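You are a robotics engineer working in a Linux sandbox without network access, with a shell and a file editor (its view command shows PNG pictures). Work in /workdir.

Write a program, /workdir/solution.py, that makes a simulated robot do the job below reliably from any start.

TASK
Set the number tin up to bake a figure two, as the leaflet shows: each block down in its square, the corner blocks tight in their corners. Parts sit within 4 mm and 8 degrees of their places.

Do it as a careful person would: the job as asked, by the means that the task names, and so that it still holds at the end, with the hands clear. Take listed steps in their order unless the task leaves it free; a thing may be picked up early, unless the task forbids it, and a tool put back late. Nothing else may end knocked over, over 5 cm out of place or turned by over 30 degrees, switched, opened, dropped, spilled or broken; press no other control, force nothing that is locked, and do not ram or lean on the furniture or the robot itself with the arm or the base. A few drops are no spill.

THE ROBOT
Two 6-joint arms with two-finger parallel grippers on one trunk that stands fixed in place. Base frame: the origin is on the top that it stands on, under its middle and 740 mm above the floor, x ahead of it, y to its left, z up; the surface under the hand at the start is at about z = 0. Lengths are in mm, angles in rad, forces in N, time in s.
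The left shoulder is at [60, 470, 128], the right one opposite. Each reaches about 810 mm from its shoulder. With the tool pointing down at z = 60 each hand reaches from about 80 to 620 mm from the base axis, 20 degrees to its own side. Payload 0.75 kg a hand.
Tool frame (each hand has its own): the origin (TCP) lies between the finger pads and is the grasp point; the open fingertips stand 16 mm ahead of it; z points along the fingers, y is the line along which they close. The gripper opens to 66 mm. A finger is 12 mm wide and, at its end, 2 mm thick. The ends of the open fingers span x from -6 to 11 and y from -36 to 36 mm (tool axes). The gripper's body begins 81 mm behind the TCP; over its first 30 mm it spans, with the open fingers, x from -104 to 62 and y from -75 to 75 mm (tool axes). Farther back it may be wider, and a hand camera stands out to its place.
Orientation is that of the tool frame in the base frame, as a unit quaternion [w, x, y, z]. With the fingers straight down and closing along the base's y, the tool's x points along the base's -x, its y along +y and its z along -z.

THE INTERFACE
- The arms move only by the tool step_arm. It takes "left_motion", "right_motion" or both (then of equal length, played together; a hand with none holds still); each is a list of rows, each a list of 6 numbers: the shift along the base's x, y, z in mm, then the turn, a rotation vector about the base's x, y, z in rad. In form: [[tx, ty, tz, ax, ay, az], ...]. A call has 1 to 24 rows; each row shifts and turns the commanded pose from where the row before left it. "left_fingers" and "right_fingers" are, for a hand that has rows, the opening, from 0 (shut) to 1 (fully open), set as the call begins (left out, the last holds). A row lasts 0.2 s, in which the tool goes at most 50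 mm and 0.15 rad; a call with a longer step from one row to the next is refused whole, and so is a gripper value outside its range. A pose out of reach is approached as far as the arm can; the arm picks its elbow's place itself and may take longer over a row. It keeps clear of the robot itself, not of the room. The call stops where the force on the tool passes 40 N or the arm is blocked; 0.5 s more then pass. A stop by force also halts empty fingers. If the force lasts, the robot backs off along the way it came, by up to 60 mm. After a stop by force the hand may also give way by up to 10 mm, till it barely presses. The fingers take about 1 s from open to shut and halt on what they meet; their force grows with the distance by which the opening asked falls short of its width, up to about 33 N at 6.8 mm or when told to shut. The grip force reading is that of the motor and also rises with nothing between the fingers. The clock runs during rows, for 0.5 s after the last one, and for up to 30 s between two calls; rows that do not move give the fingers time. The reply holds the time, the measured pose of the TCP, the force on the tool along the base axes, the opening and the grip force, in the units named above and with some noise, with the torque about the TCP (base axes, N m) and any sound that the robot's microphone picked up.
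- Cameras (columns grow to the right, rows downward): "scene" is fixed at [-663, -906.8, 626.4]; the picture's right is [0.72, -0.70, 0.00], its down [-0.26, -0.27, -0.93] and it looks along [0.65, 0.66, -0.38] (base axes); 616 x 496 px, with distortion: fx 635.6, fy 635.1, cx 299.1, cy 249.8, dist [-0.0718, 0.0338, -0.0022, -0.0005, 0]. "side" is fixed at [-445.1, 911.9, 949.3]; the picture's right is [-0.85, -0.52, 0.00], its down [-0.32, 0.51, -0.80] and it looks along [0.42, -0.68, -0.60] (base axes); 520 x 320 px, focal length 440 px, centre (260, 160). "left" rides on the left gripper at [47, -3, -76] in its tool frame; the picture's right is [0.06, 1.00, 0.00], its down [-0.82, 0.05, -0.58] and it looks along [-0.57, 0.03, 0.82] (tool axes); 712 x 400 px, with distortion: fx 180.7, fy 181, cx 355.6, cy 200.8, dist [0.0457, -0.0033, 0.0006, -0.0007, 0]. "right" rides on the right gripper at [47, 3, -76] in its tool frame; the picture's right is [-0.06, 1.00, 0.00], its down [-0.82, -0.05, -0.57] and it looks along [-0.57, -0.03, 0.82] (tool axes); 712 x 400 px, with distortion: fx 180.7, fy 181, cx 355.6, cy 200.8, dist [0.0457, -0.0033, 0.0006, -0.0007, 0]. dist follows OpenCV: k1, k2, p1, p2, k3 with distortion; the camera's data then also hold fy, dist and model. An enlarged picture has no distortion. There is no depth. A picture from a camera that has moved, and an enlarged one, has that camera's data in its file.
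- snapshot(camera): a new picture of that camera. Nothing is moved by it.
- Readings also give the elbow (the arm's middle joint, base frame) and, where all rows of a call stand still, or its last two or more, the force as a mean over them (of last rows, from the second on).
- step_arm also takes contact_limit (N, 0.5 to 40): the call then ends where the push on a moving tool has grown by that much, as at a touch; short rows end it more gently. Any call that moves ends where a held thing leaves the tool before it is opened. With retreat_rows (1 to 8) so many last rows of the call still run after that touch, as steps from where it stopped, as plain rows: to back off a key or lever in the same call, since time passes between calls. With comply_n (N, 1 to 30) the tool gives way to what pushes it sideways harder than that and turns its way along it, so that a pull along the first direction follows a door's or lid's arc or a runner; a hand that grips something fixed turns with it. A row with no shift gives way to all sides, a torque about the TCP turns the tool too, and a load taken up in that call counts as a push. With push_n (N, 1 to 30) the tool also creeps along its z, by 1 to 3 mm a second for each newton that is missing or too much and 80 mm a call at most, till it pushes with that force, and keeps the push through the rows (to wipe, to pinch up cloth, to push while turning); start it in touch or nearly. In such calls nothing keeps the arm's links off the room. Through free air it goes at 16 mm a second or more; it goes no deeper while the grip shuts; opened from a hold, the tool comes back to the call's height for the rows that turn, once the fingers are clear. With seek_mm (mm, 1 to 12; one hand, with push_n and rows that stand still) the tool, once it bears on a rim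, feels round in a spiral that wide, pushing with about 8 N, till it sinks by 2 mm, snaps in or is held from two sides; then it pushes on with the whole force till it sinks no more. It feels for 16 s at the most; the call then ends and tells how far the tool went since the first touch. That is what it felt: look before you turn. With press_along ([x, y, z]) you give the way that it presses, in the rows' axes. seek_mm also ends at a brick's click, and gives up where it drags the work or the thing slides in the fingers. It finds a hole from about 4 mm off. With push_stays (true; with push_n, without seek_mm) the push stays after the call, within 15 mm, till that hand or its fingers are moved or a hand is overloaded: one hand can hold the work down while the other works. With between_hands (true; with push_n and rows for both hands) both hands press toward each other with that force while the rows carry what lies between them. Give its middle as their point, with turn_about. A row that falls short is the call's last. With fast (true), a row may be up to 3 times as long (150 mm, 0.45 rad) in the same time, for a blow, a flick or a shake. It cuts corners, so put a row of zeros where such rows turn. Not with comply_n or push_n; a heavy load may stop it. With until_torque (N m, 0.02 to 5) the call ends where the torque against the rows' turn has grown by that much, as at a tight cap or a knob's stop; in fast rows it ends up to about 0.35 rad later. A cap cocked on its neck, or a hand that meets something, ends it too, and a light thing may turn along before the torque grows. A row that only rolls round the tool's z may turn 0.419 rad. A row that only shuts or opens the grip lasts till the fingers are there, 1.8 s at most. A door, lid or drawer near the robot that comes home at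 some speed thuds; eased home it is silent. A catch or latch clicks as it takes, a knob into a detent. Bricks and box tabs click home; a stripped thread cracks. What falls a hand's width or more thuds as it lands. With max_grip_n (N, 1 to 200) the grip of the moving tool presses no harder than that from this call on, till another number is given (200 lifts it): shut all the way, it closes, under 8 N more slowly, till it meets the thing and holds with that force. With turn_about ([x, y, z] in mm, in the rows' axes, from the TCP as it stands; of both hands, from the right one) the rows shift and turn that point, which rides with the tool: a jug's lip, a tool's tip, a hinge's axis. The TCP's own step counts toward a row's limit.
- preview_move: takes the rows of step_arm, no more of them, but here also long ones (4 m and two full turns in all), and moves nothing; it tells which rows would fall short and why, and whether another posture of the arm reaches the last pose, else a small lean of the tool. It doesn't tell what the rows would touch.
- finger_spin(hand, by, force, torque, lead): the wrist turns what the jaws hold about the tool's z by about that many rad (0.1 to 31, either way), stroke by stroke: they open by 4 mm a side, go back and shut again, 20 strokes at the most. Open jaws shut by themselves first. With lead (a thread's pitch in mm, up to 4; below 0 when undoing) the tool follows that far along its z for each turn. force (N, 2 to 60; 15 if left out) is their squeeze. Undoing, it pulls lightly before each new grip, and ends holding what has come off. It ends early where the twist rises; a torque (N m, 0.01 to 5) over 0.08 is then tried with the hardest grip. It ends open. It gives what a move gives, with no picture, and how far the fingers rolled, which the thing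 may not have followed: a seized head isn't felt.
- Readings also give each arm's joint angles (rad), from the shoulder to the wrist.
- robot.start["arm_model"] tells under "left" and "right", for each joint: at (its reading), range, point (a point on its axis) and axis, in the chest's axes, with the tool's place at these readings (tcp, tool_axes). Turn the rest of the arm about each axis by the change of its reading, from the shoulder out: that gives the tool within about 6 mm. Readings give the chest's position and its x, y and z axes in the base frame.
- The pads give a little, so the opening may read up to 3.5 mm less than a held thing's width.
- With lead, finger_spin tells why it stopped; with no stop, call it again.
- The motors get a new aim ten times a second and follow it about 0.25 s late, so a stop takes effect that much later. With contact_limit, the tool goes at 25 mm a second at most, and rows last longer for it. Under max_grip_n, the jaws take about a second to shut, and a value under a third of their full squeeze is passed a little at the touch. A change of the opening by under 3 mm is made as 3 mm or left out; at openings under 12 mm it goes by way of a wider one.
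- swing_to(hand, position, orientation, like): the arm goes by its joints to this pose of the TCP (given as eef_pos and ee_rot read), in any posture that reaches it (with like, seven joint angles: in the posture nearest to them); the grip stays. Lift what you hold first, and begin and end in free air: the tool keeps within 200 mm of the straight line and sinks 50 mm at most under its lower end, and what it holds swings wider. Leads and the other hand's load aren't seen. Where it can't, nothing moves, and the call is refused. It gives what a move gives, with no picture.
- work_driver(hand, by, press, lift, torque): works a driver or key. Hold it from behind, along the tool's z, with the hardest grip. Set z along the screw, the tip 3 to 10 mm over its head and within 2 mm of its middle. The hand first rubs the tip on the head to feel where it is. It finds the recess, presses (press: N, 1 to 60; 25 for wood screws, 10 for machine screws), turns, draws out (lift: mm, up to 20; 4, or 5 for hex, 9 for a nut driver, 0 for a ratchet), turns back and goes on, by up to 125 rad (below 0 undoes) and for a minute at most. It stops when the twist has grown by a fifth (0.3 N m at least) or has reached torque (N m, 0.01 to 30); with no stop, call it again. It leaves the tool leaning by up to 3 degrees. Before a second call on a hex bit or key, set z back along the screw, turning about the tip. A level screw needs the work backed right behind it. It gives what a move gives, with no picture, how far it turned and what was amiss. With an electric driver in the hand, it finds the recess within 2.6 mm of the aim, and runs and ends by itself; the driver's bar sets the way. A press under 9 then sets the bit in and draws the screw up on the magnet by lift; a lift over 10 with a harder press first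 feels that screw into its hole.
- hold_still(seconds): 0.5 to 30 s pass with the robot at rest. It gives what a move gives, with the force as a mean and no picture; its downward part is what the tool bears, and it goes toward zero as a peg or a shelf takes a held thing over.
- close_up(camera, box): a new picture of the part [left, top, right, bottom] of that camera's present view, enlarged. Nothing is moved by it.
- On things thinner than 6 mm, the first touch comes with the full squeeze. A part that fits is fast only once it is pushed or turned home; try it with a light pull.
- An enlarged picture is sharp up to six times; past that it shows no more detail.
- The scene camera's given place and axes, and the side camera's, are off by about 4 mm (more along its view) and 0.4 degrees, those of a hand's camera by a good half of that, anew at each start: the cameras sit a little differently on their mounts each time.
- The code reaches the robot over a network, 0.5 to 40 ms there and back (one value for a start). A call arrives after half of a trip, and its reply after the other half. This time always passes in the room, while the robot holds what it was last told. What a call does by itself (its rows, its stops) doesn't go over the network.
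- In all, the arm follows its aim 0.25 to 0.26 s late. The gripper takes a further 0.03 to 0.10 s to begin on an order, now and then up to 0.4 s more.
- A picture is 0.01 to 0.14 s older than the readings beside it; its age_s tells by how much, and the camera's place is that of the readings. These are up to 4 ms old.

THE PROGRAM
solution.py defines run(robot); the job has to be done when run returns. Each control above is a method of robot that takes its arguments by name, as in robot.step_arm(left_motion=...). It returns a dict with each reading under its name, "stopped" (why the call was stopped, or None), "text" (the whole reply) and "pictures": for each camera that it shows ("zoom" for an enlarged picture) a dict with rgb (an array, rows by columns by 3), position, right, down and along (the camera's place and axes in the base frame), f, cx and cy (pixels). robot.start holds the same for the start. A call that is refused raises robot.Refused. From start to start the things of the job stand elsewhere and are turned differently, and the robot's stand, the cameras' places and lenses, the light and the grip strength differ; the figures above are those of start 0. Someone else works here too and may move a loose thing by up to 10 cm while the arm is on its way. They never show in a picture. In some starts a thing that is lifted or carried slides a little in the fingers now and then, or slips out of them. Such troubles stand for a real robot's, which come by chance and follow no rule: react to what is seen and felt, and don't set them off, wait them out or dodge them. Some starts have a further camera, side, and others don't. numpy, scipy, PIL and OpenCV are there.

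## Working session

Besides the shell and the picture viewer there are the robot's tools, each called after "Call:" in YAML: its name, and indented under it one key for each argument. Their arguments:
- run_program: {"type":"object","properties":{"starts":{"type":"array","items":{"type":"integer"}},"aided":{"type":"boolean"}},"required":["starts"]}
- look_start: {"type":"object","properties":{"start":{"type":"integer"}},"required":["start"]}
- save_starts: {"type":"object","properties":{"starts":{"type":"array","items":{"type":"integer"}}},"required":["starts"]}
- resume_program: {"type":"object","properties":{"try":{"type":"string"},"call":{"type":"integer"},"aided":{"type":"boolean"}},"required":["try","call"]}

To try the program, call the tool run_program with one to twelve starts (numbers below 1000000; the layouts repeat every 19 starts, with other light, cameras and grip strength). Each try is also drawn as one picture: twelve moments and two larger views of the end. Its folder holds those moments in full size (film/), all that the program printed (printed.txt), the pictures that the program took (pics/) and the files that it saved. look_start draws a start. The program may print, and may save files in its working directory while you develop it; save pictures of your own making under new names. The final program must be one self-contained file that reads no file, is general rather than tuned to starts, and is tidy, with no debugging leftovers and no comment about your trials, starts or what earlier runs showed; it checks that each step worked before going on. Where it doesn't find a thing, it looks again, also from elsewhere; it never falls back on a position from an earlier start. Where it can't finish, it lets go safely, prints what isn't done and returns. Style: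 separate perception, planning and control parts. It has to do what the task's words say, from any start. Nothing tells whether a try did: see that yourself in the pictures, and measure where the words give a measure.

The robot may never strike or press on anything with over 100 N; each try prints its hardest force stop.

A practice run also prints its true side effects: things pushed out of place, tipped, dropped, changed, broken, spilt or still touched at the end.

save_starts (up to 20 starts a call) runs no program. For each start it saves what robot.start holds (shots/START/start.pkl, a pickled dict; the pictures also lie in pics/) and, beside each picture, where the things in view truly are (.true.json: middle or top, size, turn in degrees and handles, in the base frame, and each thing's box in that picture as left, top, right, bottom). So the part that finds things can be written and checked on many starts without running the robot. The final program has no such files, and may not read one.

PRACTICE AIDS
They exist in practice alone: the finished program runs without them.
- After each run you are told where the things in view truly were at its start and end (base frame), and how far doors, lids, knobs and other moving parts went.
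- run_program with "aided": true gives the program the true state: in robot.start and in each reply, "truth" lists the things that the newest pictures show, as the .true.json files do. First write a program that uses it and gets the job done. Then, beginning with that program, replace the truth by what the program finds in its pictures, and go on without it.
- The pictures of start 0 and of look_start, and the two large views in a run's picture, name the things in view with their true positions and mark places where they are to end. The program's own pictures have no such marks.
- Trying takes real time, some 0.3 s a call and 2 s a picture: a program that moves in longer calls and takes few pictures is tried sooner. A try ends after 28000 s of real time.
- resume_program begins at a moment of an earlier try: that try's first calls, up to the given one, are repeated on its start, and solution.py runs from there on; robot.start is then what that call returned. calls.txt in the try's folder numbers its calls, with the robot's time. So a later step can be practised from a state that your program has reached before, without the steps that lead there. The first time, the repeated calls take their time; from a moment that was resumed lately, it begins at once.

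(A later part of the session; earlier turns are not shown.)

View /tmp/v.png

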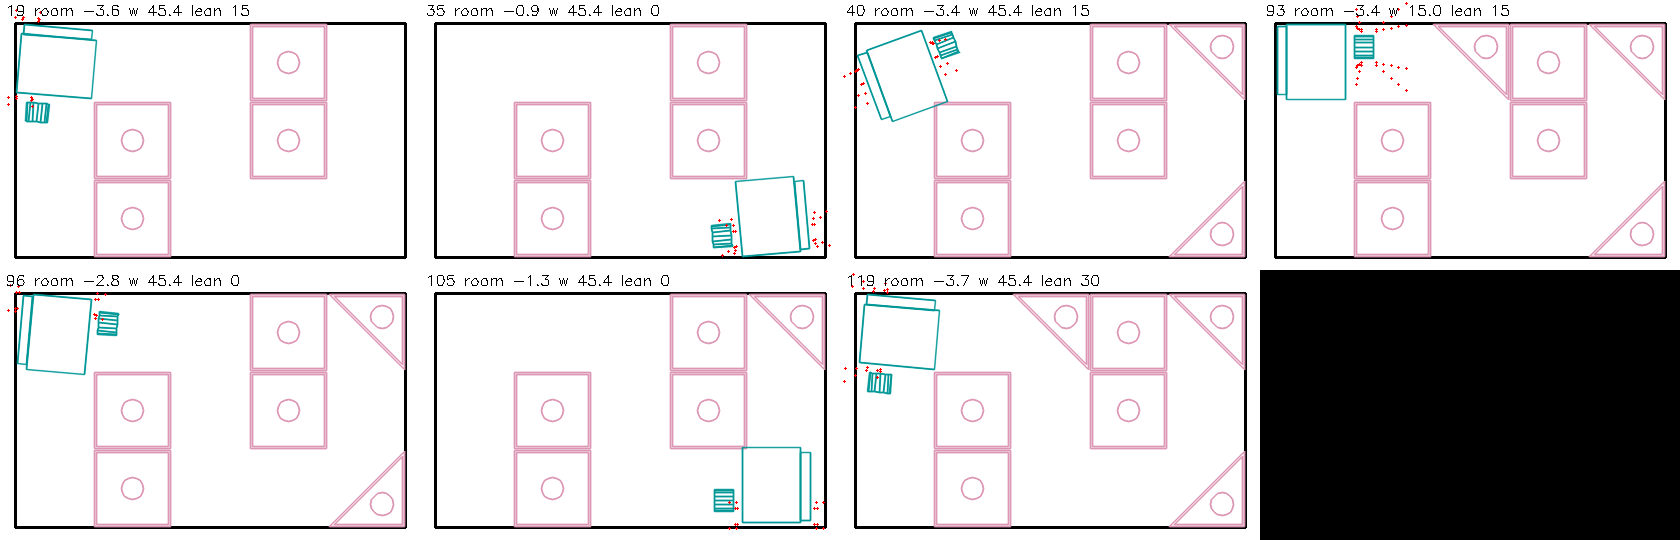

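Call:
run_program:
  starts: [5000,5001,5002,5003,5004,5005,5006,5007,5008,5009,5010,5011]
  aided: true

```text
start 5000: the program ran to its end; ended at 1114 s after 618 calls; force stops 0; side effects: none; picture: runs/025_start5000/film.png
truly, at the start (base frame, mm): number tin middle [325.0, 75.0, 25.0], turned -90.0 degrees; square tin block middle [235.0, 390.0, 41.0], turned 7.0 degrees; square tin block middle [280.0, 207.0, 41.0], turned -180.0 degrees; square tin block middle [333.0, 327.0, 41.0], turned 91.0 degrees; square tin block middle [438.0, 326.0, 40.0], turned 52.0 degrees; corner tin block middle [282.0, -107.0, 41.0], turned -90.0 degrees; corner tin block middle [238.0, -295.0, 33.0], turned -48.0 degrees; corner tin block middle [378.0, -107.0, 41.0], turned 95.0 degrees; corner tin block middle [378.0, -203.0, 41.0], turned -175.0 degrees; corner block board middle [330.0, -155.0, 4.0], turned -90.0 degrees; square block board middle [330.0, 305.0, 4.0], turned -90.0 degrees; number tin leaflet middle [598.0, 71.0, 133.0], turned -92.0 degrees
truly, at the end (base frame, mm): number tin middle [324.0, 77.0, 25.0], turned -91.0 degrees; square tin block middle [272.0, 25.0, 37.0], turned -91.0 degrees; square tin block middle [376.0, 76.0, 37.0], turned -1.0 degrees; square tin block middle [377.0, 129.0, 37.0], turned 89.0 degrees; square tin block middle [273.0, 77.0, 37.0], turned -1.0 degrees; corner tin block middle [429.0, 127.0, 37.0], turned 179.0 degrees; corner tin block middle [428.0, 23.0, 37.0], turned 89.0 degrees; corner tin block middle [325.0, 130.0, 37.0], turned 179.0 degrees; corner tin block middle [323.0, 24.0, 37.0], turned 0.0 degrees; square block board middle [330.0, 305.0, 4.0], turned -90.0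 degrees; corner block board middle [330.0, -155.0, 4.0], turned -90.0 degrees
Trying again: TEST: let fall on purpose.
Trying again: the square is no longer where it was.
Trying again: the square has moved.
Trying again: the square has moved.
Trying again: TEST: let fall on purpose.
Trying again: TEST: let fall on purpose.
Trying again: the corner has moved.
Trying again: the corner is no longer where it was.
Trying again: the corner is no longer where it was.
Trying again: the corner is no longer where it was.
Trying again: the hand does not get to the corner.
Trying again: the corner is no longer where it was.
Trying again: the hand has no room at the corner.
calls 618 looks 195 real s 2154

start 5001: the program ran to its end; ended at 1066 s after 604 calls; force stops 0; side effects: none; picture: runs/025_start5001/film.png
truly, at the start (base frame, mm): number tin middle [330.0, 95.0, 25.0], turned -88.0 degrees; square tin block middle [313.0, 314.0, 41.0], turned 166.0 degrees; square tin block middle [311.0, 238.0, 41.0], turned 88.0 degrees; square tin block middle [444.0, 394.0, 38.0], turned -103.0 degrees; square tin block middle [386.0, 271.0, 41.0], turned -176.0 degrees; corner tin block middle [304.0, -49.0, 41.0], turned 88.0 degrees; corner tin block middle [258.0, -233.0, 41.0], turned 130.0 degrees; corner tin block middle [412.0, -107.0, 41.0], turned -59.0 degrees; corner tin block middle [417.0, -233.0, 41.0], turned -98.0 degrees; square block board middle [330.0, 305.0, 4.0], turned -90.0 degrees; corner block board middle [330.0, -155.0, 4.0], turned -90.0 degrees; number tin leaflet middle [595.0, 109.0, 133.0], turned -91.0 degrees
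truly, at the end (base frame, mm): number tin middle [330.0, 95.0, 25.0], turned -88.0 degrees; square tin block middle [380.0, 149.0, 37.0], turned -88.0 degrees; square tin block middle [280.0, 40.0, 37.0], turned 92.0 degrees; square tin block middle [278.0, 92.0, 37.0], turned 91.0 degrees; square tin block middle [381.0, 97.0, 37.0], turned -88.0 degrees; corner tin block middle [432.0, 151.0, 37.0], turned -179.0 degrees; corner tin block middle [329.0, 148.0, 37.0], turned -178.0 degrees; corner tin block middle [436.0, 46.0, 37.0], turned 93.0 degrees; corner tin block middle [333.0, 43.0, 37.0], turned 3.0 degrees; square block board middle [330.0, 305.0, 4.0], turned -90.0 degrees; corner block board middle [330.0, -155.0, 4.0], turned -90.0 degrees
Trying again: TEST: let fall on purpose.
Trying again: TEST: let fall on purpose.
Trying again: TEST: let fall on purpose.
Trying again: no square block is to be found.
Trying again: the corner is no longer where it was.
Trying again: no square block is to be found.
Trying again: a move was stopped: stopped in row 3 (left hand): the held thing left the tool; the commanded pose is now the measured one.
calls 604 looks 205 real s 2225

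start 5002: the program ran to its end; ended at 546 s after 324 calls; force stops 0; side effects: none; picture: runs/025_start5002/film.png
truly, at the start (base frame, mm): number tin middle [273.0, 38.0, 25.0], turned 88.0 degrees; square tin block middle [269.0, 345.0, 41.0], turned 44.0 degrees; square tin block middle [177.0, 184.0, 41.0], turned 61.0 degrees; square tin block middle [396.0, 277.0, 38.0], turned -85.0 degrees; square tin block middle [387.0, 185.0, 39.0], turned -158.0 degrees; corner tin block middle [282.0, -96.0, 41.0], turned -21.0 degrees; corner tin block middle [153.0, -329.0, 0.0], turned 119.0 degrees; corner tin block middle [423.0, -152.0, 27.0], turned 159.0 degrees; corner tin block middle [351.0, -215.0, 41.0], turned 20.0 degrees; corner block board middle [279.0, -199.0, 4.0], turned -88.0 degrees; number tin leaflet middle [539.0, 16.0, 133.0], turned -86.0 degrees; square block board middle [279.0, 252.0, 4.0], turned -92.0 degrees
truly, at the end (base frame, mm): number tin middle [273.0, 38.0, 25.0], turned 88.0 degrees; square tin block middle [327.0, 89.0, 37.0], turned -2.0 degrees; square tin block middle [365.0, 61.0, 73.0], turned -63.0 degrees; square tin block middle [219.0, -13.0, 37.0], turned 178.0 degrees; square tin block middle [221.0, 40.0, 37.0], turned -91.0 degrees; corner tin block middle [233.0, -210.0, 33.0], turned -152.0 degrees; corner tin block middle [153.0, -329.0, 0.0], turned 119.0 degrees; corner tin block middle [278.0, 35.0, 42.0], turned -1.0 degrees; corner tin block middle [380.0, 85.0, 37.0], turned 178.0 degrees; square block board middle [279.0, 252.0, 4.0], turned -92.0 degrees; corner block board middle [279.0, -199.0, 4.0], turned -88.0 degrees
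Trying again: the square has moved.
Trying again: a move was stopped: stopped in row 7 (left hand): the held thing left the tool; the commanded pose is now the measured one.
Trying again: TEST: let fall on purpose.
Trying again: the block met something on its way into the tin.
Trying again: TEST: let fall on purpose.
Trying again: a move was stopped: stopped in row 7 (left hand): the held thing left the tool; the commanded pose is now the measured one.
Trying again: no hand can take or push the corner.
Trying again: no hand can take or push the corner.
Trying again: no hand can take or push the corner.
Trying again: no hand can take or push the corner.
Trying again: no hand can take or push the corner.
Trying again: no hand can take or push the corner.
Trying again: no hand can take or push the corner.
Not done: upper middle square, top right corner, middle left corner, middle right corner
calls 324 looks 119 real s 1294

start 5003: the program ran to its end; ended at 576 s after 367 calls; force stops 0; side effects: none; picture: runs/025_start5003/film.png
truly, at the start (base frame, mm): number tin middle [201.0, -17.0, 25.0], turned -88.0 degrees; square tin block middle [199.0, 315.0, 41.0], turned 4.0 degrees; square tin block middle [138.0, 154.0, 41.0], turned -61.0 degrees; square tin block middle [304.0, 235.0, 41.0], turned 39.0 degrees; square tin block middle [266.0, 137.0, 41.0], turned -106.0 degrees; corner tin block middle [182.0, -207.0, 41.0], turned -90.0 degrees; corner tin block middle [203.0, -398.0, 25.0], turned 19.0 degrees; corner tin block middle [275.0, -181.0, 41.0], turned -39.0 degrees; corner tin block middle [351.0, -330.0, 37.0], turned 0.0 degrees; number tin leaflet middle [476.0, -39.0, 133.0], turned -96.0 degrees; square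 block board middle [236.0, 218.0, 4.0], turned -92.0 degrees; corner block board middle [230.0, -255.0, 4.0], turned -90.0 degrees
truly, at the end (base frame, mm): number tin middle [201.0, -17.0, 25.0], turned -88.0 degrees; square tin block middle [149.0, -19.0, 37.0], turned -179.0 degrees; square tin block middle [252.0, 37.0, 37.0], turned 92.0 degrees; square tin block middle [151.0, -71.0, 37.0], turned 92.0 degrees; square tin block middle [252.0, -15.0, 37.0], turned 2.0 degrees; corner tin block middle [308.0, -66.0, 37.0], turned 92.0 degrees; corner tin block middle [202.0, -69.0, 37.0], turned 3.0 degrees; corner tin block middle [304.0, 39.0, 37.0], turned -178.0 degrees; corner tin block middle [200.0, 35.0, 37.0], turned -178.0 degrees; corner block board middle [230.0, -255.0, 4.0], turned -90.0 degrees; square block board middle [236.0, 218.0, 4.0], turned -92.0 degrees
Trying again: TEST: let fall on purpose.
Trying again: TEST: let fall on purpose.
Trying again: the corner has moved.
Trying again: TEST: let fall on purpose.
Trying again: the corner has moved.
calls 367 looks 128 real s 1332

start 5004: the program ran to its end; ended at 738 s after 414 calls; force stops 0; side effects: none; picture: runs/025_start5004/film.png
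truly, at the start (base frame, mm): number tin middle [325.0, 75.0, 25.0], turned -90.0 degrees; square tin block middle [316.0, 411.0, 41.0], turned -113.0 degrees; square tin block middle [256.0, 278.0, 41.0], turned -27.0 degrees; square tin block middle [399.0, 340.0, 41.0], turned -7.0 degrees; square tin block middle [367.0, 215.0, 39.0], turned -112.0 degrees; corner tin block middle [240.0, -56.0, 41.0], turned 96.0 degrees; corner tin block middle [300.0, -237.0, 41.0], turned -76.0 degrees; corner tin block middle [367.0, -63.0, 41.0], turned 24.0 degrees; corner tin block middle [420.0, -225.0, 41.0], turned -104.0 degrees; corner block board middle [330.0, -155.0, 4.0], turned -90.0 degrees; square block board middle [325.0, 327.0, 4.0], turned -92.0 degrees; number tin leaflet middle [575.0, 96.0, 133.0], turned -91.0 degrees
truly, at the end (base frame, mm): number tin middle [325.0, 75.0, 25.0], turned -90.0 degrees; square tin block middle [377.0, 127.0, 37.0], turned -90.0 degrees; square tin block middle [378.0, 75.0, 37.0], turned 180.0 degrees; square tin block middle [273.0, 23.0, 37.0], turned 91.0 degrees; square tin block middle [274.0, 75.0, 37.0], turned -90.0 degrees; corner tin block middle [429.0, 128.0, 37.0], turned 180.0 degrees; corner tin block middle [325.0, 22.0, 37.0], turned 0.0 degrees; corner tin block middle [430.0, 22.0, 37.0], turned 90.0 degrees; corner tin block middle [324.0, 127.0, 37.0], turned -180.0 degrees; square block board middle [325.0, 327.0, 4.0], turned -92.0 degrees; corner block board middle [330.0, -155.0, 4.0], turned -90.0 degrees
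Trying again: TEST: let fall on purpose.
Trying again: the corner is no longer where it was.
Trying again: the corner is no longer where it was.
Trying again: the corner is no longer where it was.
Trying again: the corner is no longer where it was.
Trying again: the corner is no longer where it was.
Trying again: TEST: let fall on purpose.
Trying again: TEST: let fall on purpose.
calls 414 looks 144 real s 1654

start 5005: the program ran to its end; ended at 679 s after 446 calls; force stops 0; side effects: none; picture: runs/025_start5005/film.png
truly, at the start (base frame, mm): number tin middle [202.0, 28.0, 25.0], turned -96.0 degrees; square tin block middle [136.0, 343.0, 41.0], turned 74.0 degrees; square tin block middle [113.0, 208.0, 38.0], turned 108.0 degrees; square tin block middle [265.0, 329.0, 41.0], turned 154.0 degrees; square tin block middle [261.0, 209.0, 41.0], turned -90.0 degrees; corner tin block middle [169.0, -188.0, 41.0], turned 130.0 degrees; corner tin block middle [188.0, -282.0, 41.0], turned 108.0 degrees; corner tin block middle [343.0, -192.0, 41.0], turned -117.0 degrees; corner tin block middle [269.0, -145.0, 41.0], turned -60.0 degrees; number tin leaflet middle [503.0, 40.0, 133.0], turned -90.0 degrees; square block board middle [230.0, 255.0, 4.0], turned -90.0 degrees; corner block board middle [241.0, -197.0, 4.0], turned -87.0 degrees
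truly, at the end (base frame, mm): number tin middle [202.0, 28.0, 25.0], turned -96.0 degrees; square tin block middle [150.0, 34.0, 37.0], turned 84.0 degrees; square tin block middle [146.0, -19.0, 37.0], turned -6.0 degrees; square tin block middle [259.0, 74.0, 37.0], turned -96.0 degrees; square tin block middle [253.0, 23.0, 37.0], turned -96.0 degrees; corner tin block middle [311.0, 70.0, 37.0], turned 173.0 degrees; corner tin block middle [301.0, -36.0, 37.0], turned 84.0 degrees; corner tin block middle [197.0, -23.0, 37.0], turned -4.0 degrees; corner tin block middle [209.0, 80.0, 37.0], turned 174.0 degrees; square block board middle [230.0, 255.0, 4.0], turned -90.0 degrees; corner block board middle [241.0, -197.0, 4.0], turned -87.0 degrees
Trying again: the square is no longer where it was.
Trying again: TEST: let fall on purpose.
Trying again: TEST: let fall on purpose.
Trying again: the tin is not where it was.
Trying again: TEST: let fall on purpose.
calls 446 looks 150 real s 1536

start 5006: the program ran to its end; ended at 1222 s after 597 calls; force stops 0; side effects: none; picture: runs/025_start5006/film.png
truly, at the start (base frame, mm): number tin middle [306.0, 28.0, 25.0], turned -93.0 degrees; square tin block middle [300.0, 329.0, 41.0], turned -88.0 degrees; square tin block middle [257.0, 238.0, 41.0], turned -84.0 degrees; square tin block middle [423.0, 291.0, 41.0], turned 77.0 degrees; square tin block middle [371.0, 217.0, 41.0], turned -94.0 degrees; corner tin block middle [201.0, -91.0, 25.0], turned -118.0 degrees; corner tin block middle [232.0, -328.0, 33.0], turned -66.0 degrees; corner tin block middle [317.0, -209.0, 41.0], turned -102.0 degrees; corner tin block middle [402.0, -289.0, 41.0], turned -16.0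 degrees; square block board middle [326.0, 268.0, 4.0], turned -94.0 degrees; corner block board middle [324.0, -207.0, 4.0], turned -110.0 degrees; number tin leaflet middle [576.0, -22.0, 133.0], turned -89.0 degrees
truly, at the end (base frame, mm): number tin middle [308.0, 26.0, 25.0], turned -90.0 degrees; square tin block middle [256.0, 27.0, 37.0], turned -91.0 degrees; square tin block middle [359.0, 78.0, 37.0], turned 89.0 degrees; square tin block middle [360.0, 26.0, 37.0], turned 0.0 degrees; square tin block middle [255.0, -26.0, 37.0], turned -90.0 degrees; corner tin block middle [306.0, -27.0, 37.0], turned 0.0 degrees; corner tin block middle [412.0, -28.0, 37.0], turned 89.0 degrees; corner tin block middle [307.0, 78.0, 37.0], turned -180.0 degrees; corner tin block middle [412.0, 76.0, 37.0], turned 178.0 degrees; square block board middle [326.0, 268.0, 4.0], turned -94.0 degrees; corner block board middle [324.0, -207.0, 4.0], turned -110.0 degrees
Trying again: TEST: let fall on purpose.
Trying again: the top left corner does not sit right.
Trying again: TEST: let fall on purpose.
Trying again: the corner is no longer where it was.
Trying again: the corner is no longer where it was.
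Trying again: the corner is no longer where it was.
Trying again: the corner is no longer where it was.
Trying again: the corner is no longer where it was.
Trying again: TEST: let fall on purpose.
Trying again: the corner is no longer where it was.
Trying again: the fingers missed the corner.
Trying again: the corner has moved.
calls 597 looks 209 real s 2335

start 5007: the program ran to its end; ended at 791 s after 480 calls; force stops 0; side effects: none; picture: runs/025_start5007/film.png
truly, at the start (base frame, mm): number tin middle [325.0, 75.0, 25.0], turned -90.0 degrees; square tin block middle [228.0, 398.0, 39.0], turned -139.0 degrees; square tin block middle [267.0, 233.0, 41.0], turned 166.0 degrees; square tin block middle [397.0, 394.0, 41.0], turned -108.0 degrees; square tin block middle [409.0, 204.0, 38.0], turned -100.0 degrees; corner tin block middle [287.0, -118.0, 41.0], turned -100.0 degrees; corner tin block middle [208.0, -305.0, 33.0], turned -104.0 degrees; corner tin block middle [435.0, -64.0, 41.0], turned -43.0 degrees; corner tin block middle [410.0, -164.0, 41.0], turned -57.0 degrees; corner block board middle [330.0, -155.0, 4.0], turned -90.0 degrees; square block board middle [345.0, 315.0, 4.0], turned -88.0 degrees; number tin leaflet middle [600.0, 111.0, 133.0], turned -89.0 degrees
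truly, at the end (base frame, mm): number tin middle [325.0, 75.0, 25.0], turned -90.0 degrees; square tin block middle [273.0, 23.0, 37.0], turned 91.0 degrees; square tin block middle [378.0, 76.0, 37.0], turned -90.0 degrees; square tin block middle [377.0, 127.0, 37.0], turned 179.0 degrees; square tin block middle [273.0, 74.0, 37.0], turned -90.0 degrees; corner tin block middle [429.0, 126.0, 37.0], turned 179.0 degrees; corner tin block middle [429.0, 22.0, 37.0], turned 89.0 degrees; corner tin block middle [326.0, 128.0, 37.0], turned 180.0 degrees; corner tin block middle [325.0, 22.0, 37.0], turned 1.0 degrees; square block board middle [345.0, 315.0, 4.0], turned -88.0 degrees; corner block board middle [330.0, -155.0, 4.0], turned -90.0 degrees
Trying again: the square is no longer where it was.
Trying again: TEST: let fall on purpose.
Trying again: the corner is no longer where it was.
Trying again: the corner is no longer where it was.
Trying again: TEST: let fall on purpose.
Trying again: the corner is no longer where it was.
Trying again: the corner has moved.
Trying again: TEST: let fall on purpose.
calls 480 looks 164 real s 1747

start 5008: the program ran to its end; ended at 953 s after 408 calls; force stops 0; side effects: none; picture: runs/025_start5008/film.png
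truly, at the start (base frame, mm): number tin middle [251.0, 77.0, 25.0], turned -90.0 degrees; square tin block middle [232.0, 353.0, 41.0], turned -86.0 degrees; square tin block middle [193.0, 257.0, 41.0], turned 31.0 degrees; square tin block middle [389.0, 401.0, 40.0], turned 37.0 degrees; square tin block middle [315.0, 230.0, 41.0], turned -23.0 degrees; corner tin block middle [248.0, -131.0, 41.0], turned 27.0 degrees; corner tin block middle [164.0, -284.0, 37.0], turned 63.0 degrees; corner tin block middle [353.0, -71.0, 41.0], turned -135.0 degrees; corner tin block middle [395.0, -235.0, 37.0], turned 6.0 degrees; number tin leaflet middle [533.0, 88.0, 133.0], turned -94.0 degrees; square block board middle [280.0, 305.0, 4.0], turned -90.0 degrees; corner block board middle [275.0, -175.0, 4.0], turned -90.0 degrees
truly, at the end (base frame, mm): number tin middle [251.0, 77.0, 25.0], turned -90.0 degrees; square tin block middle [303.0, 130.0, 37.0], turned -89.0 degrees; square tin block middle [303.0, 78.0, 37.0], turned -90.0 degrees; square tin block middle [199.0, 77.0, 37.0], turned -179.0 degrees; square tin block middle [199.0, 25.0, 37.0], turned -89.0 degrees; corner tin block middle [356.0, 27.0, 37.0], turned 90.0 degrees; corner tin block middle [279.0, 23.0, 53.0], turned -90.0 degrees; corner tin block middle [355.0, 130.0, 37.0], turned -180.0 degrees; corner tin block middle [336.0, -63.0, 6.0], turned 28.0 degrees; square block board middle [280.0, 305.0, 4.0], turned -90.0 degrees; corner block board middle [275.0, -175.0, 4.0], turned -90.0 degrees
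Trying again: the square is no longer where it was.
Trying again: TEST: let fall on purpose.
Trying again: TEST: let fall on purpose.
Trying again: no square block is to be found.
Trying again: no hand can take or push the corner.
Trying again: no hand can take or push the corner.
Trying again: the corner is no longer where it was.
Trying again: no hand can take or push the corner.
Trying again: no hand can take or push the corner.
Trying again: no hand can take or push the corner.
Trying again: no hand can take or push the corner.
Trying again: no hand can take or push the corner.
Trying again: no hand can take or push the corner.
Trying again: the corner is no longer where it was.
Trying again: the corner is no longer where it was.
Not done: middle left corner, middle right corner
calls 408 looks 148 real s 1902

start 5009: the program ran to its end; ended at 1311 s after 676 calls; force stops 0; side effects: none; picture: runs/025_start5009/film.png
truly, at the start (base frame, mm): number tin middle [268.0, 9.0, 25.0], turned -90.0 degrees; square tin block middle [219.0, 355.0, 41.0], turned 69.0 degrees; square tin block middle [195.0, 255.0, 41.0], turned 14.0 degrees; square tin block middle [300.0, 314.0, 41.0], turned 145.0 degrees; square tin block middle [317.0, 157.0, 41.0], turned 34.0 degrees; corner tin block middle [183.0, -158.0, 41.0], turned 177.0 degrees; corner tin block middle [188.0, -334.0, 33.0], turned 78.0 degrees; corner tin block middle [384.0, -167.0, 41.0], turned -85.0 degrees; corner tin block middle [377.0, -307.0, 41.0], turned -85.0 degrees; corner block board middle [280.0, -205.0, 4.0], turned -90.0 degrees; number tin leaflet middle [525.0, 8.0, 133.0], turned -90.0 degrees; square block board middle [266.0, 254.0, 4.0], turned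 -103.0 degrees
truly, at the end (base frame, mm): number tin middle [268.0, 9.0, 25.0], turned -90.0 degrees; square tin block middle [216.0, -43.0, 37.0], turned 0.0 degrees; square tin block middle [320.0, 61.0, 37.0], turned 91.0 degrees; square tin block middle [320.0, 10.0, 37.0], turned -90.0 degrees; square tin block middle [216.0, 10.0, 37.0], turned -180.0 degrees; corner tin block middle [267.0, -43.0, 37.0], turned 0.0 degrees; corner tin block middle [371.0, -43.0, 37.0], turned 90.0 degrees; corner tin block middle [268.0, 62.0, 37.0], turned -179.0 degrees; corner tin block middle [373.0, 62.0, 37.0], turned 180.0 degrees; square block board middle [266.0, 254.0, 4.0], turned -103.0 degrees; corner block board middle [280.0, -205.0, 4.0], turned -90.0 degrees
Trying again: a move was stopped: stopped in row 6 (left hand): the held thing left the tool; the commanded pose is now the measured one.
Trying again: a move was stopped: stopped in row 8 (left hand): the held thing left the tool; the commanded pose is now the measured one.
Trying again: TEST: let fall on purpose.
Trying again: the hand does not get to the square.
Trying again: no square block is to be found.
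Trying again: TEST: let fall on purpose.
Trying again: no square block is to be found.
Trying again: the corner is no longer where it was.
Trying again: no square block is to be found.
Trying again: no square block is to be found.
Trying again: the corner is no longer where it was.
Trying again: the corner is no longer where it was.
Trying again: TEST: let fall on purpose.
calls 676 looks 254 real s 2409

start 5010: the program ran to its end; ended at 419 s after 263 calls; force stops 0; side effects: none; picture: runs/025_start5010/film.png
truly, at the start (base frame, mm): number tin middle [325.0, 17.0, 25.0], turned -87.0 degrees; square tin block middle [253.0, 354.0, 41.0], turned -47.0 degrees; square tin block middle [270.0, 270.0, 41.0], turned 151.0 degrees; square tin block middle [389.0, 326.0, 41.0], turned 134.0 degrees; square tin block middle [423.0, 173.0, 41.0], turned 172.0 degrees; corner tin block middle [312.0, -204.0, 41.0], turned 164.0 degrees; corner tin block middle [270.0, -299.0, 41.0], turned 118.0 degrees; corner tin block middle [410.0, -108.0, 36.0], turned 86.0 degrees; corner tin block middle [423.0, -275.0, 41.0], turned 39.0 degrees; square block board middle [337.0, 258.0, 4.0], turned -91.0 degrees; corner block board middle [355.0, -227.0, 4.0], turned -95.0 degrees; number tin leaflet middle [587.0, 16.0, 133.0], turned -90.0 degrees
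truly, at the end (base frame, mm): number tin middle [325.0, 17.0, 25.0], turned -87.0 degrees; square tin block middle [273.0, 13.0, 37.0], turned -177.0 degrees; square tin block middle [275.0, -38.0, 37.0], turned 2.0 degrees; square tin block middle [378.0, 20.0, 37.0], turned 3.0 degrees; square tin block middle [375.0, 72.0, 37.0], turned -177.0 degrees; corner tin block middle [310.0, 30.0, 36.0], turned 157.0 degrees; corner tin block middle [270.0, -299.0, 41.0], turned 118.0 degrees; corner tin block middle [427.0, 72.0, 37.0], turned -177.0 degrees; corner tin block middle [423.0, -275.0, 41.0], turned 39.0 degrees; square block board middle [337.0, 258.0, 4.0], turned -91.0 degrees; corner block board middle [355.0, -227.0, 4.0], turned -95.0 degrees
Trying again: TEST: let fall on purpose.
Trying again: TEST: let fall on purpose.
Trying again: there is no room to set the block down.
Trying again: the block cannot be taken anywhere as it is held.
Trying again: there is no room to set the block down.
Trying again: there is no room to set the block down.
Trying again: there is no room to set the block down.
Trying again: there is no room to set the block down.
Trying again: there is no room to set the block down.
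Trying again: there is no room to set the block down.
While clearing away: there is no room to set the block down.
While clearing away: there is no room to set the block down.
Not done: top right corner, middle left corner, middle right corner
calls 263 looks 92 real s 964

start 5011: the program ran to its end; ended at 850 s after 529 calls; force stops 0; side effects: none; picture: runs/025_start5011/film.png
truly, at the start (base frame, mm): number tin middle [301.0, 26.0, 25.0], turned -86.0 degrees; square tin block middle [307.0, 298.0, 41.0], turned -16.0 degrees; square tin block middle [241.0, 210.0, 41.0], turned -52.0 degrees; square tin block middle [439.0, 324.0, 38.0], turned 160.0 degrees; square tin block middle [433.0, 199.0, 39.0], turned 104.0 degrees; corner tin block middle [285.0, -192.0, 41.0], turned -13.0 degrees; corner tin block middle [198.0, -353.0, 0.0], turned 149.0 degrees; corner tin block middle [475.0, -138.0, 25.0], turned 138.0 degrees; corner tin block middle [378.0, -253.0, 41.0], turned -175.0 degrees; corner block board middle [330.0, -205.0, 4.0], turned -90.0 degrees; square block board middle [323.0, 247.0, 4.0], turned -90.0 degrees; number tin leaflet middle [592.0, 58.0, 133.0], turned -88.0 degrees
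truly, at the end (base frame, mm): number tin middle [301.0, 26.0, 25.0], turned -86.0 degrees; square tin block middle [354.0, 29.0, 37.0], turned -175.0 degrees; square tin block middle [350.0, 81.0, 37.0], turned 94.0 degrees; square tin block middle [252.0, -30.0, 37.0], turned 94.0 degrees; square tin block middle [249.0, 22.0, 37.0], turned -85.0 degrees; corner tin block middle [403.0, 84.0, 37.0], turned -176.0 degrees; corner tin block middle [299.0, 78.0, 37.0], turned -177.0 degrees; corner tin block middle [304.0, -27.0, 37.0], turned 4.0 degrees; corner tin block middle [408.0, -20.0, 37.0], turned 95.0 degrees; square block board middle [323.0, 247.0, 4.0], turned -90.0 degrees; corner block board middle [330.0, -205.0, 4.0], turned -90.0 degrees
Trying again: TEST: let fall on purpose.
Trying again: TEST: let fall on purpose.
Trying again: TEST: let fall on purpose.
calls 529 looks 178 real s 1859
```

```bash
cd /workdir/dev; cat t37.py; for s in 5002 5008 5010; do echo == $s; grep -n "Trying\|cost\|nudge\|found" ../runs/025_start$s/log.txt | cut -c1-140 | tail -n 32; done
```

```text
from devlib import *
ims=[]
for a in sys.argv[1:]:
    run,ns=a.split(':'); L=looks(run); K=sorted(L)
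    for n in map(int,ns.split(',')):
        v,sc,load=replay(run,L[n]); im=canvas(v)
        for b in sc.loose(): draw(im,v,b.shape,b.pose,1,(255,120,0),sc.things(b))
        if load: draw(im,v,load.shape,v.tool@load.pose,1,(255,120,0),sc.things())
        if n!=K[-1]:
            _,s2,l2=replay(run,L[K[K.index(n)+1]])
            for b in s2.loose(): draw(im,v,b.shape,b.pose,1,(0,0,255),s2.things(b))
            if l2 and load: draw(im,v,l2.shape,v.tool@l2.pose,1,(0,0,255),s2.things())
        cv2.putText(im,f'{run}:{n}',(5,20),0,0.7,(0,255,255),2); ims.append(im)
cv2.imwrite('/tmp/v.png',mont(ims,2))
== 5002
211:      found square [402. 193.  28.] tilt 12
212:lower middle square: left cost 1.6 width 15.0 tilt 15 from [402. 193.  28.] leaning 12 
259:top left corner: left cost 12.9 width 15.0 tilt 20 from [ 266. -102.   33.] leaning 0 
272:Trying again: TEST: let fall on purpose.
283:      found corner [167.  39.  42.] tilt 90
284:top left corner: right cost 29.2 width 45.4 tilt 90 from [167.  39.  42.] leaning 90 
310:top left corner: right cost 14.2 width 15.0 tilt 15 from [ 336. -218.   38.] leaning 21 
320:      found corner [ 226. -209.   35.] tilt 88
349:Trying again: the block met something on its way into the tin.
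373:top left corner: left cost 5.7 width 15.0 tilt 0 from [277. -13.  31.] leaning 0 
438:top right corner: right cost 25.8 width 45.4 tilt 90 from [ 423. -144.   29.] leaning 90 
449:Trying again: TEST: let fall on purpose.
463:      found corner [269.  37.  51.] tilt 141
470:top right corner: right cost inf width 15.0 tilt 60 from [268.  34.  51.] leaning 141 
474:top right corner: right cost inf width 15.0 tilt 60 from [268.  35.  50.] leaning 139 
475:   clearing square at [325.  28.  30.] by left cost 0.0 width 15.0 opening 38.0
491:Trying again: a move was stopped: stopped in row 7 (left hand): the held thing left the tool; the commanded pose is now the measured one
505:      found square [367.  62.  59.] tilt 61
511:upper middle square: right cost inf width 15.0 tilt 60 from [255.  48.  42.] leaning 168 ASIDE
512:Trying again: no hand can take or push the corner.
528:upper middle square: right cost inf width 15.0 tilt 60 from [255.  48.  40.] leaning 169 ASIDE
529:Trying again: no hand can take or push the corner.
542:upper middle square: right cost inf width 15.0 tilt 60 from [255.  46.  38.] leaning 169 ASIDE
543:Trying again: no hand can take or push the corner.
557:upper middle square: right cost inf width 15.0 tilt 60 from [260.  43.  35.] leaning 165 ASIDE
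558:Trying again: no hand can take or push the corner.
571:upper middle square: right cost inf width 15.0 tilt 60 from [263.  44.  42.] leaning 156 ASIDE
572:Trying again: no hand can take or push the corner.
589:upper middle square: right cost inf width 15.0 tilt 60 from [267.  46.  44.] leaning 157 ASIDE
590:Trying again: no hand can take or push the corner.
606:upper middle square: right cost inf width 15.0 tilt 60 from [262.  42.  45.] leaning 157 ASIDE
607:Trying again: no hand can take or push the corner.
== 5008
378:middle left corner: right cost 13.1 width 15.0 tilt 30 from [ 157. -297.   33.] leaning 10 
389:Trying again: TEST: let fall on purpose.
450:      found corner [294.  36.  46.] tilt 140
455:Trying again: no square block is to be found.
471:middle left corner: right cost inf width 15.0 tilt 60 from [293.  37.  53.] leaning 141 
477:middle left corner: right cost inf width 15.0 tilt 60 from [290.  34.  53.] leaning 141 
478:Trying again: no hand can take or push the corner.
495:middle left corner: right cost inf width 15.0 tilt 60 from [293.  38.  53.] leaning 141 
496:Trying again: no hand can take or push the corner.
512:middle left corner: right cost inf width 15.0 tilt 60 from [294.  40.  57.] leaning 141 
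513:   clearing corner at [294.  40.  57.] by right cost 7.9 width 45.4 opening 51.4
519:Trying again: the corner is no longer where it was.
536:      found corner [291.  36.  45.] tilt 144
544:middle left corner: right cost inf width 15.0 tilt 60 from [290.  34.  45.] leaning 144 
551:middle left corner: right cost inf width 15.0 tilt 60 from [290.  34.  49.] leaning 140 
552:Trying again: no hand can take or push the corner.
568:middle left corner: right cost inf width 15.0 tilt 60 from [297.  35.  53.] leaning 137 
569:Trying again: no hand can take or push the corner.
589:top right corner: right cost inf width 15.0 tilt 60 from [292.  37.  54.] leaning 141 ASIDE
590:Trying again: no hand can take or push the corner.
613:middle left corner: right cost inf width 15.0 tilt 60 from [289.  32.  55.] leaning 141 
614:Trying again: no hand can take or push the corner.
640:middle left corner: right cost inf width 15.0 tilt 60 from [289.  32.  55.] leaning 141 
641:Trying again: no hand can take or push the corner.
660:middle left corner: right cost inf width 15.0 tilt 60 from [294.  38.  55.] leaning 141 
661:Trying again: no hand can take or push the corner.
705:      found corner [384. 114.  30.] tilt 9
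706:middle left corner: left cost 6.6 width 15.0 tilt 15 from [384. 114.  30.] leaning 9 
712:Trying again: the corner is no longer where it was.
731:      found corner [347. -46.  30.] tilt 102
736:middle left corner: left cost 26.9 width 45.4 tilt 90 from [347. -46.  30.] leaning 102 
746:Trying again: the corner is no longer where it was.
== 5010
11:      found square [421. 170.  31.] tilt 90
12:      found corner [ 421. -115.   31.] tilt 12
14:      found corner [ 426. -285.   34.] tilt 1
15:      found corner [ 325. -199.   36.] tilt 1
16:      found corner [ 287. -302.   35.] tilt 2
26:      found square [266. 273.  23.] tilt 3
27:      found square [383. 324.  40.] tilt 0
31:      found square [252. 348.  28.] tilt 1
34:upper left square: left cost 0.4 width 15.0 tilt 0 from [418. 172.  33.] leaning 0 
83:upper middle square: left cost 1.2 width 15.0 tilt 10 from [389. 318.  32.] leaning 3 
134:lower right square: left cost 0.7 width 15.0 tilt 10 from [268. 264.  33.] leaning 2 
183:lower middle square: left cost 0.4 width 15.0 tilt 0 from [248. 351.  32.] leaning 1 
194:Trying again: TEST: let fall on purpose.
203:      found square [425. -22.  51.] tilt 62
204:lower middle square: right cost 7.7 width 15.0 tilt 30 from [425. -22.  51.] leaning 62 
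259:top left corner: right cost 15.7 width 15.0 tilt 15 from [ 421. -119.   32.] leaning 12 
299:top left corner: left cost 7.5 width 15.0 tilt 15 from [228.  54.  30.] leaning 0 
361:top right corner: right cost 4.5 width 15.0 tilt 15 from [ 328. -200.   42.] leaning 1 
374:Trying again: TEST: let fall on purpose.
387:      found corner [320.  60.  38.] tilt 83
388:top right corner: right cost inf width 15.0 tilt 60 from [320.  60.  38.] leaning 83 
393:top right corner: right cost inf width 15.0 tilt 60 from [315.  60.  39.] leaning 83 
394:   clearing corner at [315.  60.  39.] by left cost 3.0 width 15.0 opening 21.0
410:Trying again: there is no room to set the block down.
417:Trying again: the block cannot be taken anywhere as it is held.
418:Trying again: there is no room to set the block down.
419:Trying again: there is no room to set the block down.
420:Trying again: there is no room to set the block down.
421:Trying again: there is no room to set the block down.
422:Trying again: there is no room to set the block down.
423:Trying again: there is no room to set the block down.
```

```bash
cd /workdir/dev; sed -n '449,476p' ../runs/025_start5002/log.txt | grep -n "pic\|corner at" | cut -c1-120; sed -n '471,480p' ../runs/025_start5008/log.txt | cut -c1-120; sed -n '393,412p' ../runs/025_start5010/log.txt | cut -c1-120; grep "pic" ../runs/025_start5002/log.txt | tail -3
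```

```text
2:    [pic 283]
17:    [pic 285]
23:    [pic 287]
25:      corner at [268.  35.  51.] worth 0.76 moved [-1.  -0.6 -1.7] [ 0.7 -1.8  0.3]
28:    [pic 291]
middle left corner: right cost inf width 15.0 tilt 60 from [293.  37.  53.] leaning 141 
    [pic 317]
      tin hits 238 support 0.99 moved [-3.3 -2.6 -0.8] [-0.   0.   0.1]
      corner at [289.  34.  53.] worth 0.91 moved [ 0.5 -0.6 -0.4] [0.3 0.3 0.1]
      corner at [351. -60.  20.] worth 0.59 moved [-1.2  0.4 -0.7] [-2.   0.6  5.9]
      unseen corner [351. -60.  20.] tilt 98 shown 0.71 again True
middle left corner: right cost inf width 15.0 tilt 60 from [290.  34.  53.] leaning 141 
Trying again: no hand can take or push the corner.
    [pic 319]
      tin near hits 202 support 0.59 doubt 1.00
top right corner: right cost inf width 15.0 tilt 60 from [315.  60.  39.] leaning 83 
   clearing corner at [315.  60.  39.] by left cost 3.0 width 15.0 opening 21.0
    [pic 241]
      tin near hits 78 support 0.47 doubt 0.72
      tin hits 157 support 0.94 moved [-0.7  4.8 -3.4] [1.5 0.5 0.9]
      corner at [315.  62.  39.] worth 0.83 moved [ 0.8  0.2 -1. ] [-1.4  0.   0.2]
    [pic 243]
      tin near hits 90 support 0.81 doubt 0.23
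      tin hits 101 support 0.93 moved [ 0.6  0.1 -0.4] [-0.2  0.1  0.4]
      corner at [316.  63.  38.] worth 0.87 moved [-0.1  0.1 -0.2] [0.3 0.7 0.3]
    [pic 245]
      tin hits 75 support 0.92 moved [ 0.1 -0.2  1. ] [-0.  -0.6  0.1]
      corner at [316.  62.  38.] worth 0.69 moved [-0.3  0.3 -0. ] [-0.8  1.3  0.4]
   grasp miss [0.  0.9 1.8]
   width 13.0
    [pic 248]
      held worth 0.61 moved [ 0.1 -0.5  0. ] [ 0.1 -0.3 -0.2]
Trying again: there is no room to set the block down.
    [pic 249]
        worths [0.59 0.58 0.57 0.57]
    [pic 319]
    [pic 321]
    [pic 323]
```

```bash
cd /workdir/dev; python t37.py 025_start5002:287,323 025_start5008:317 025_start5010:245,248,249
```

```text
(no output)
```

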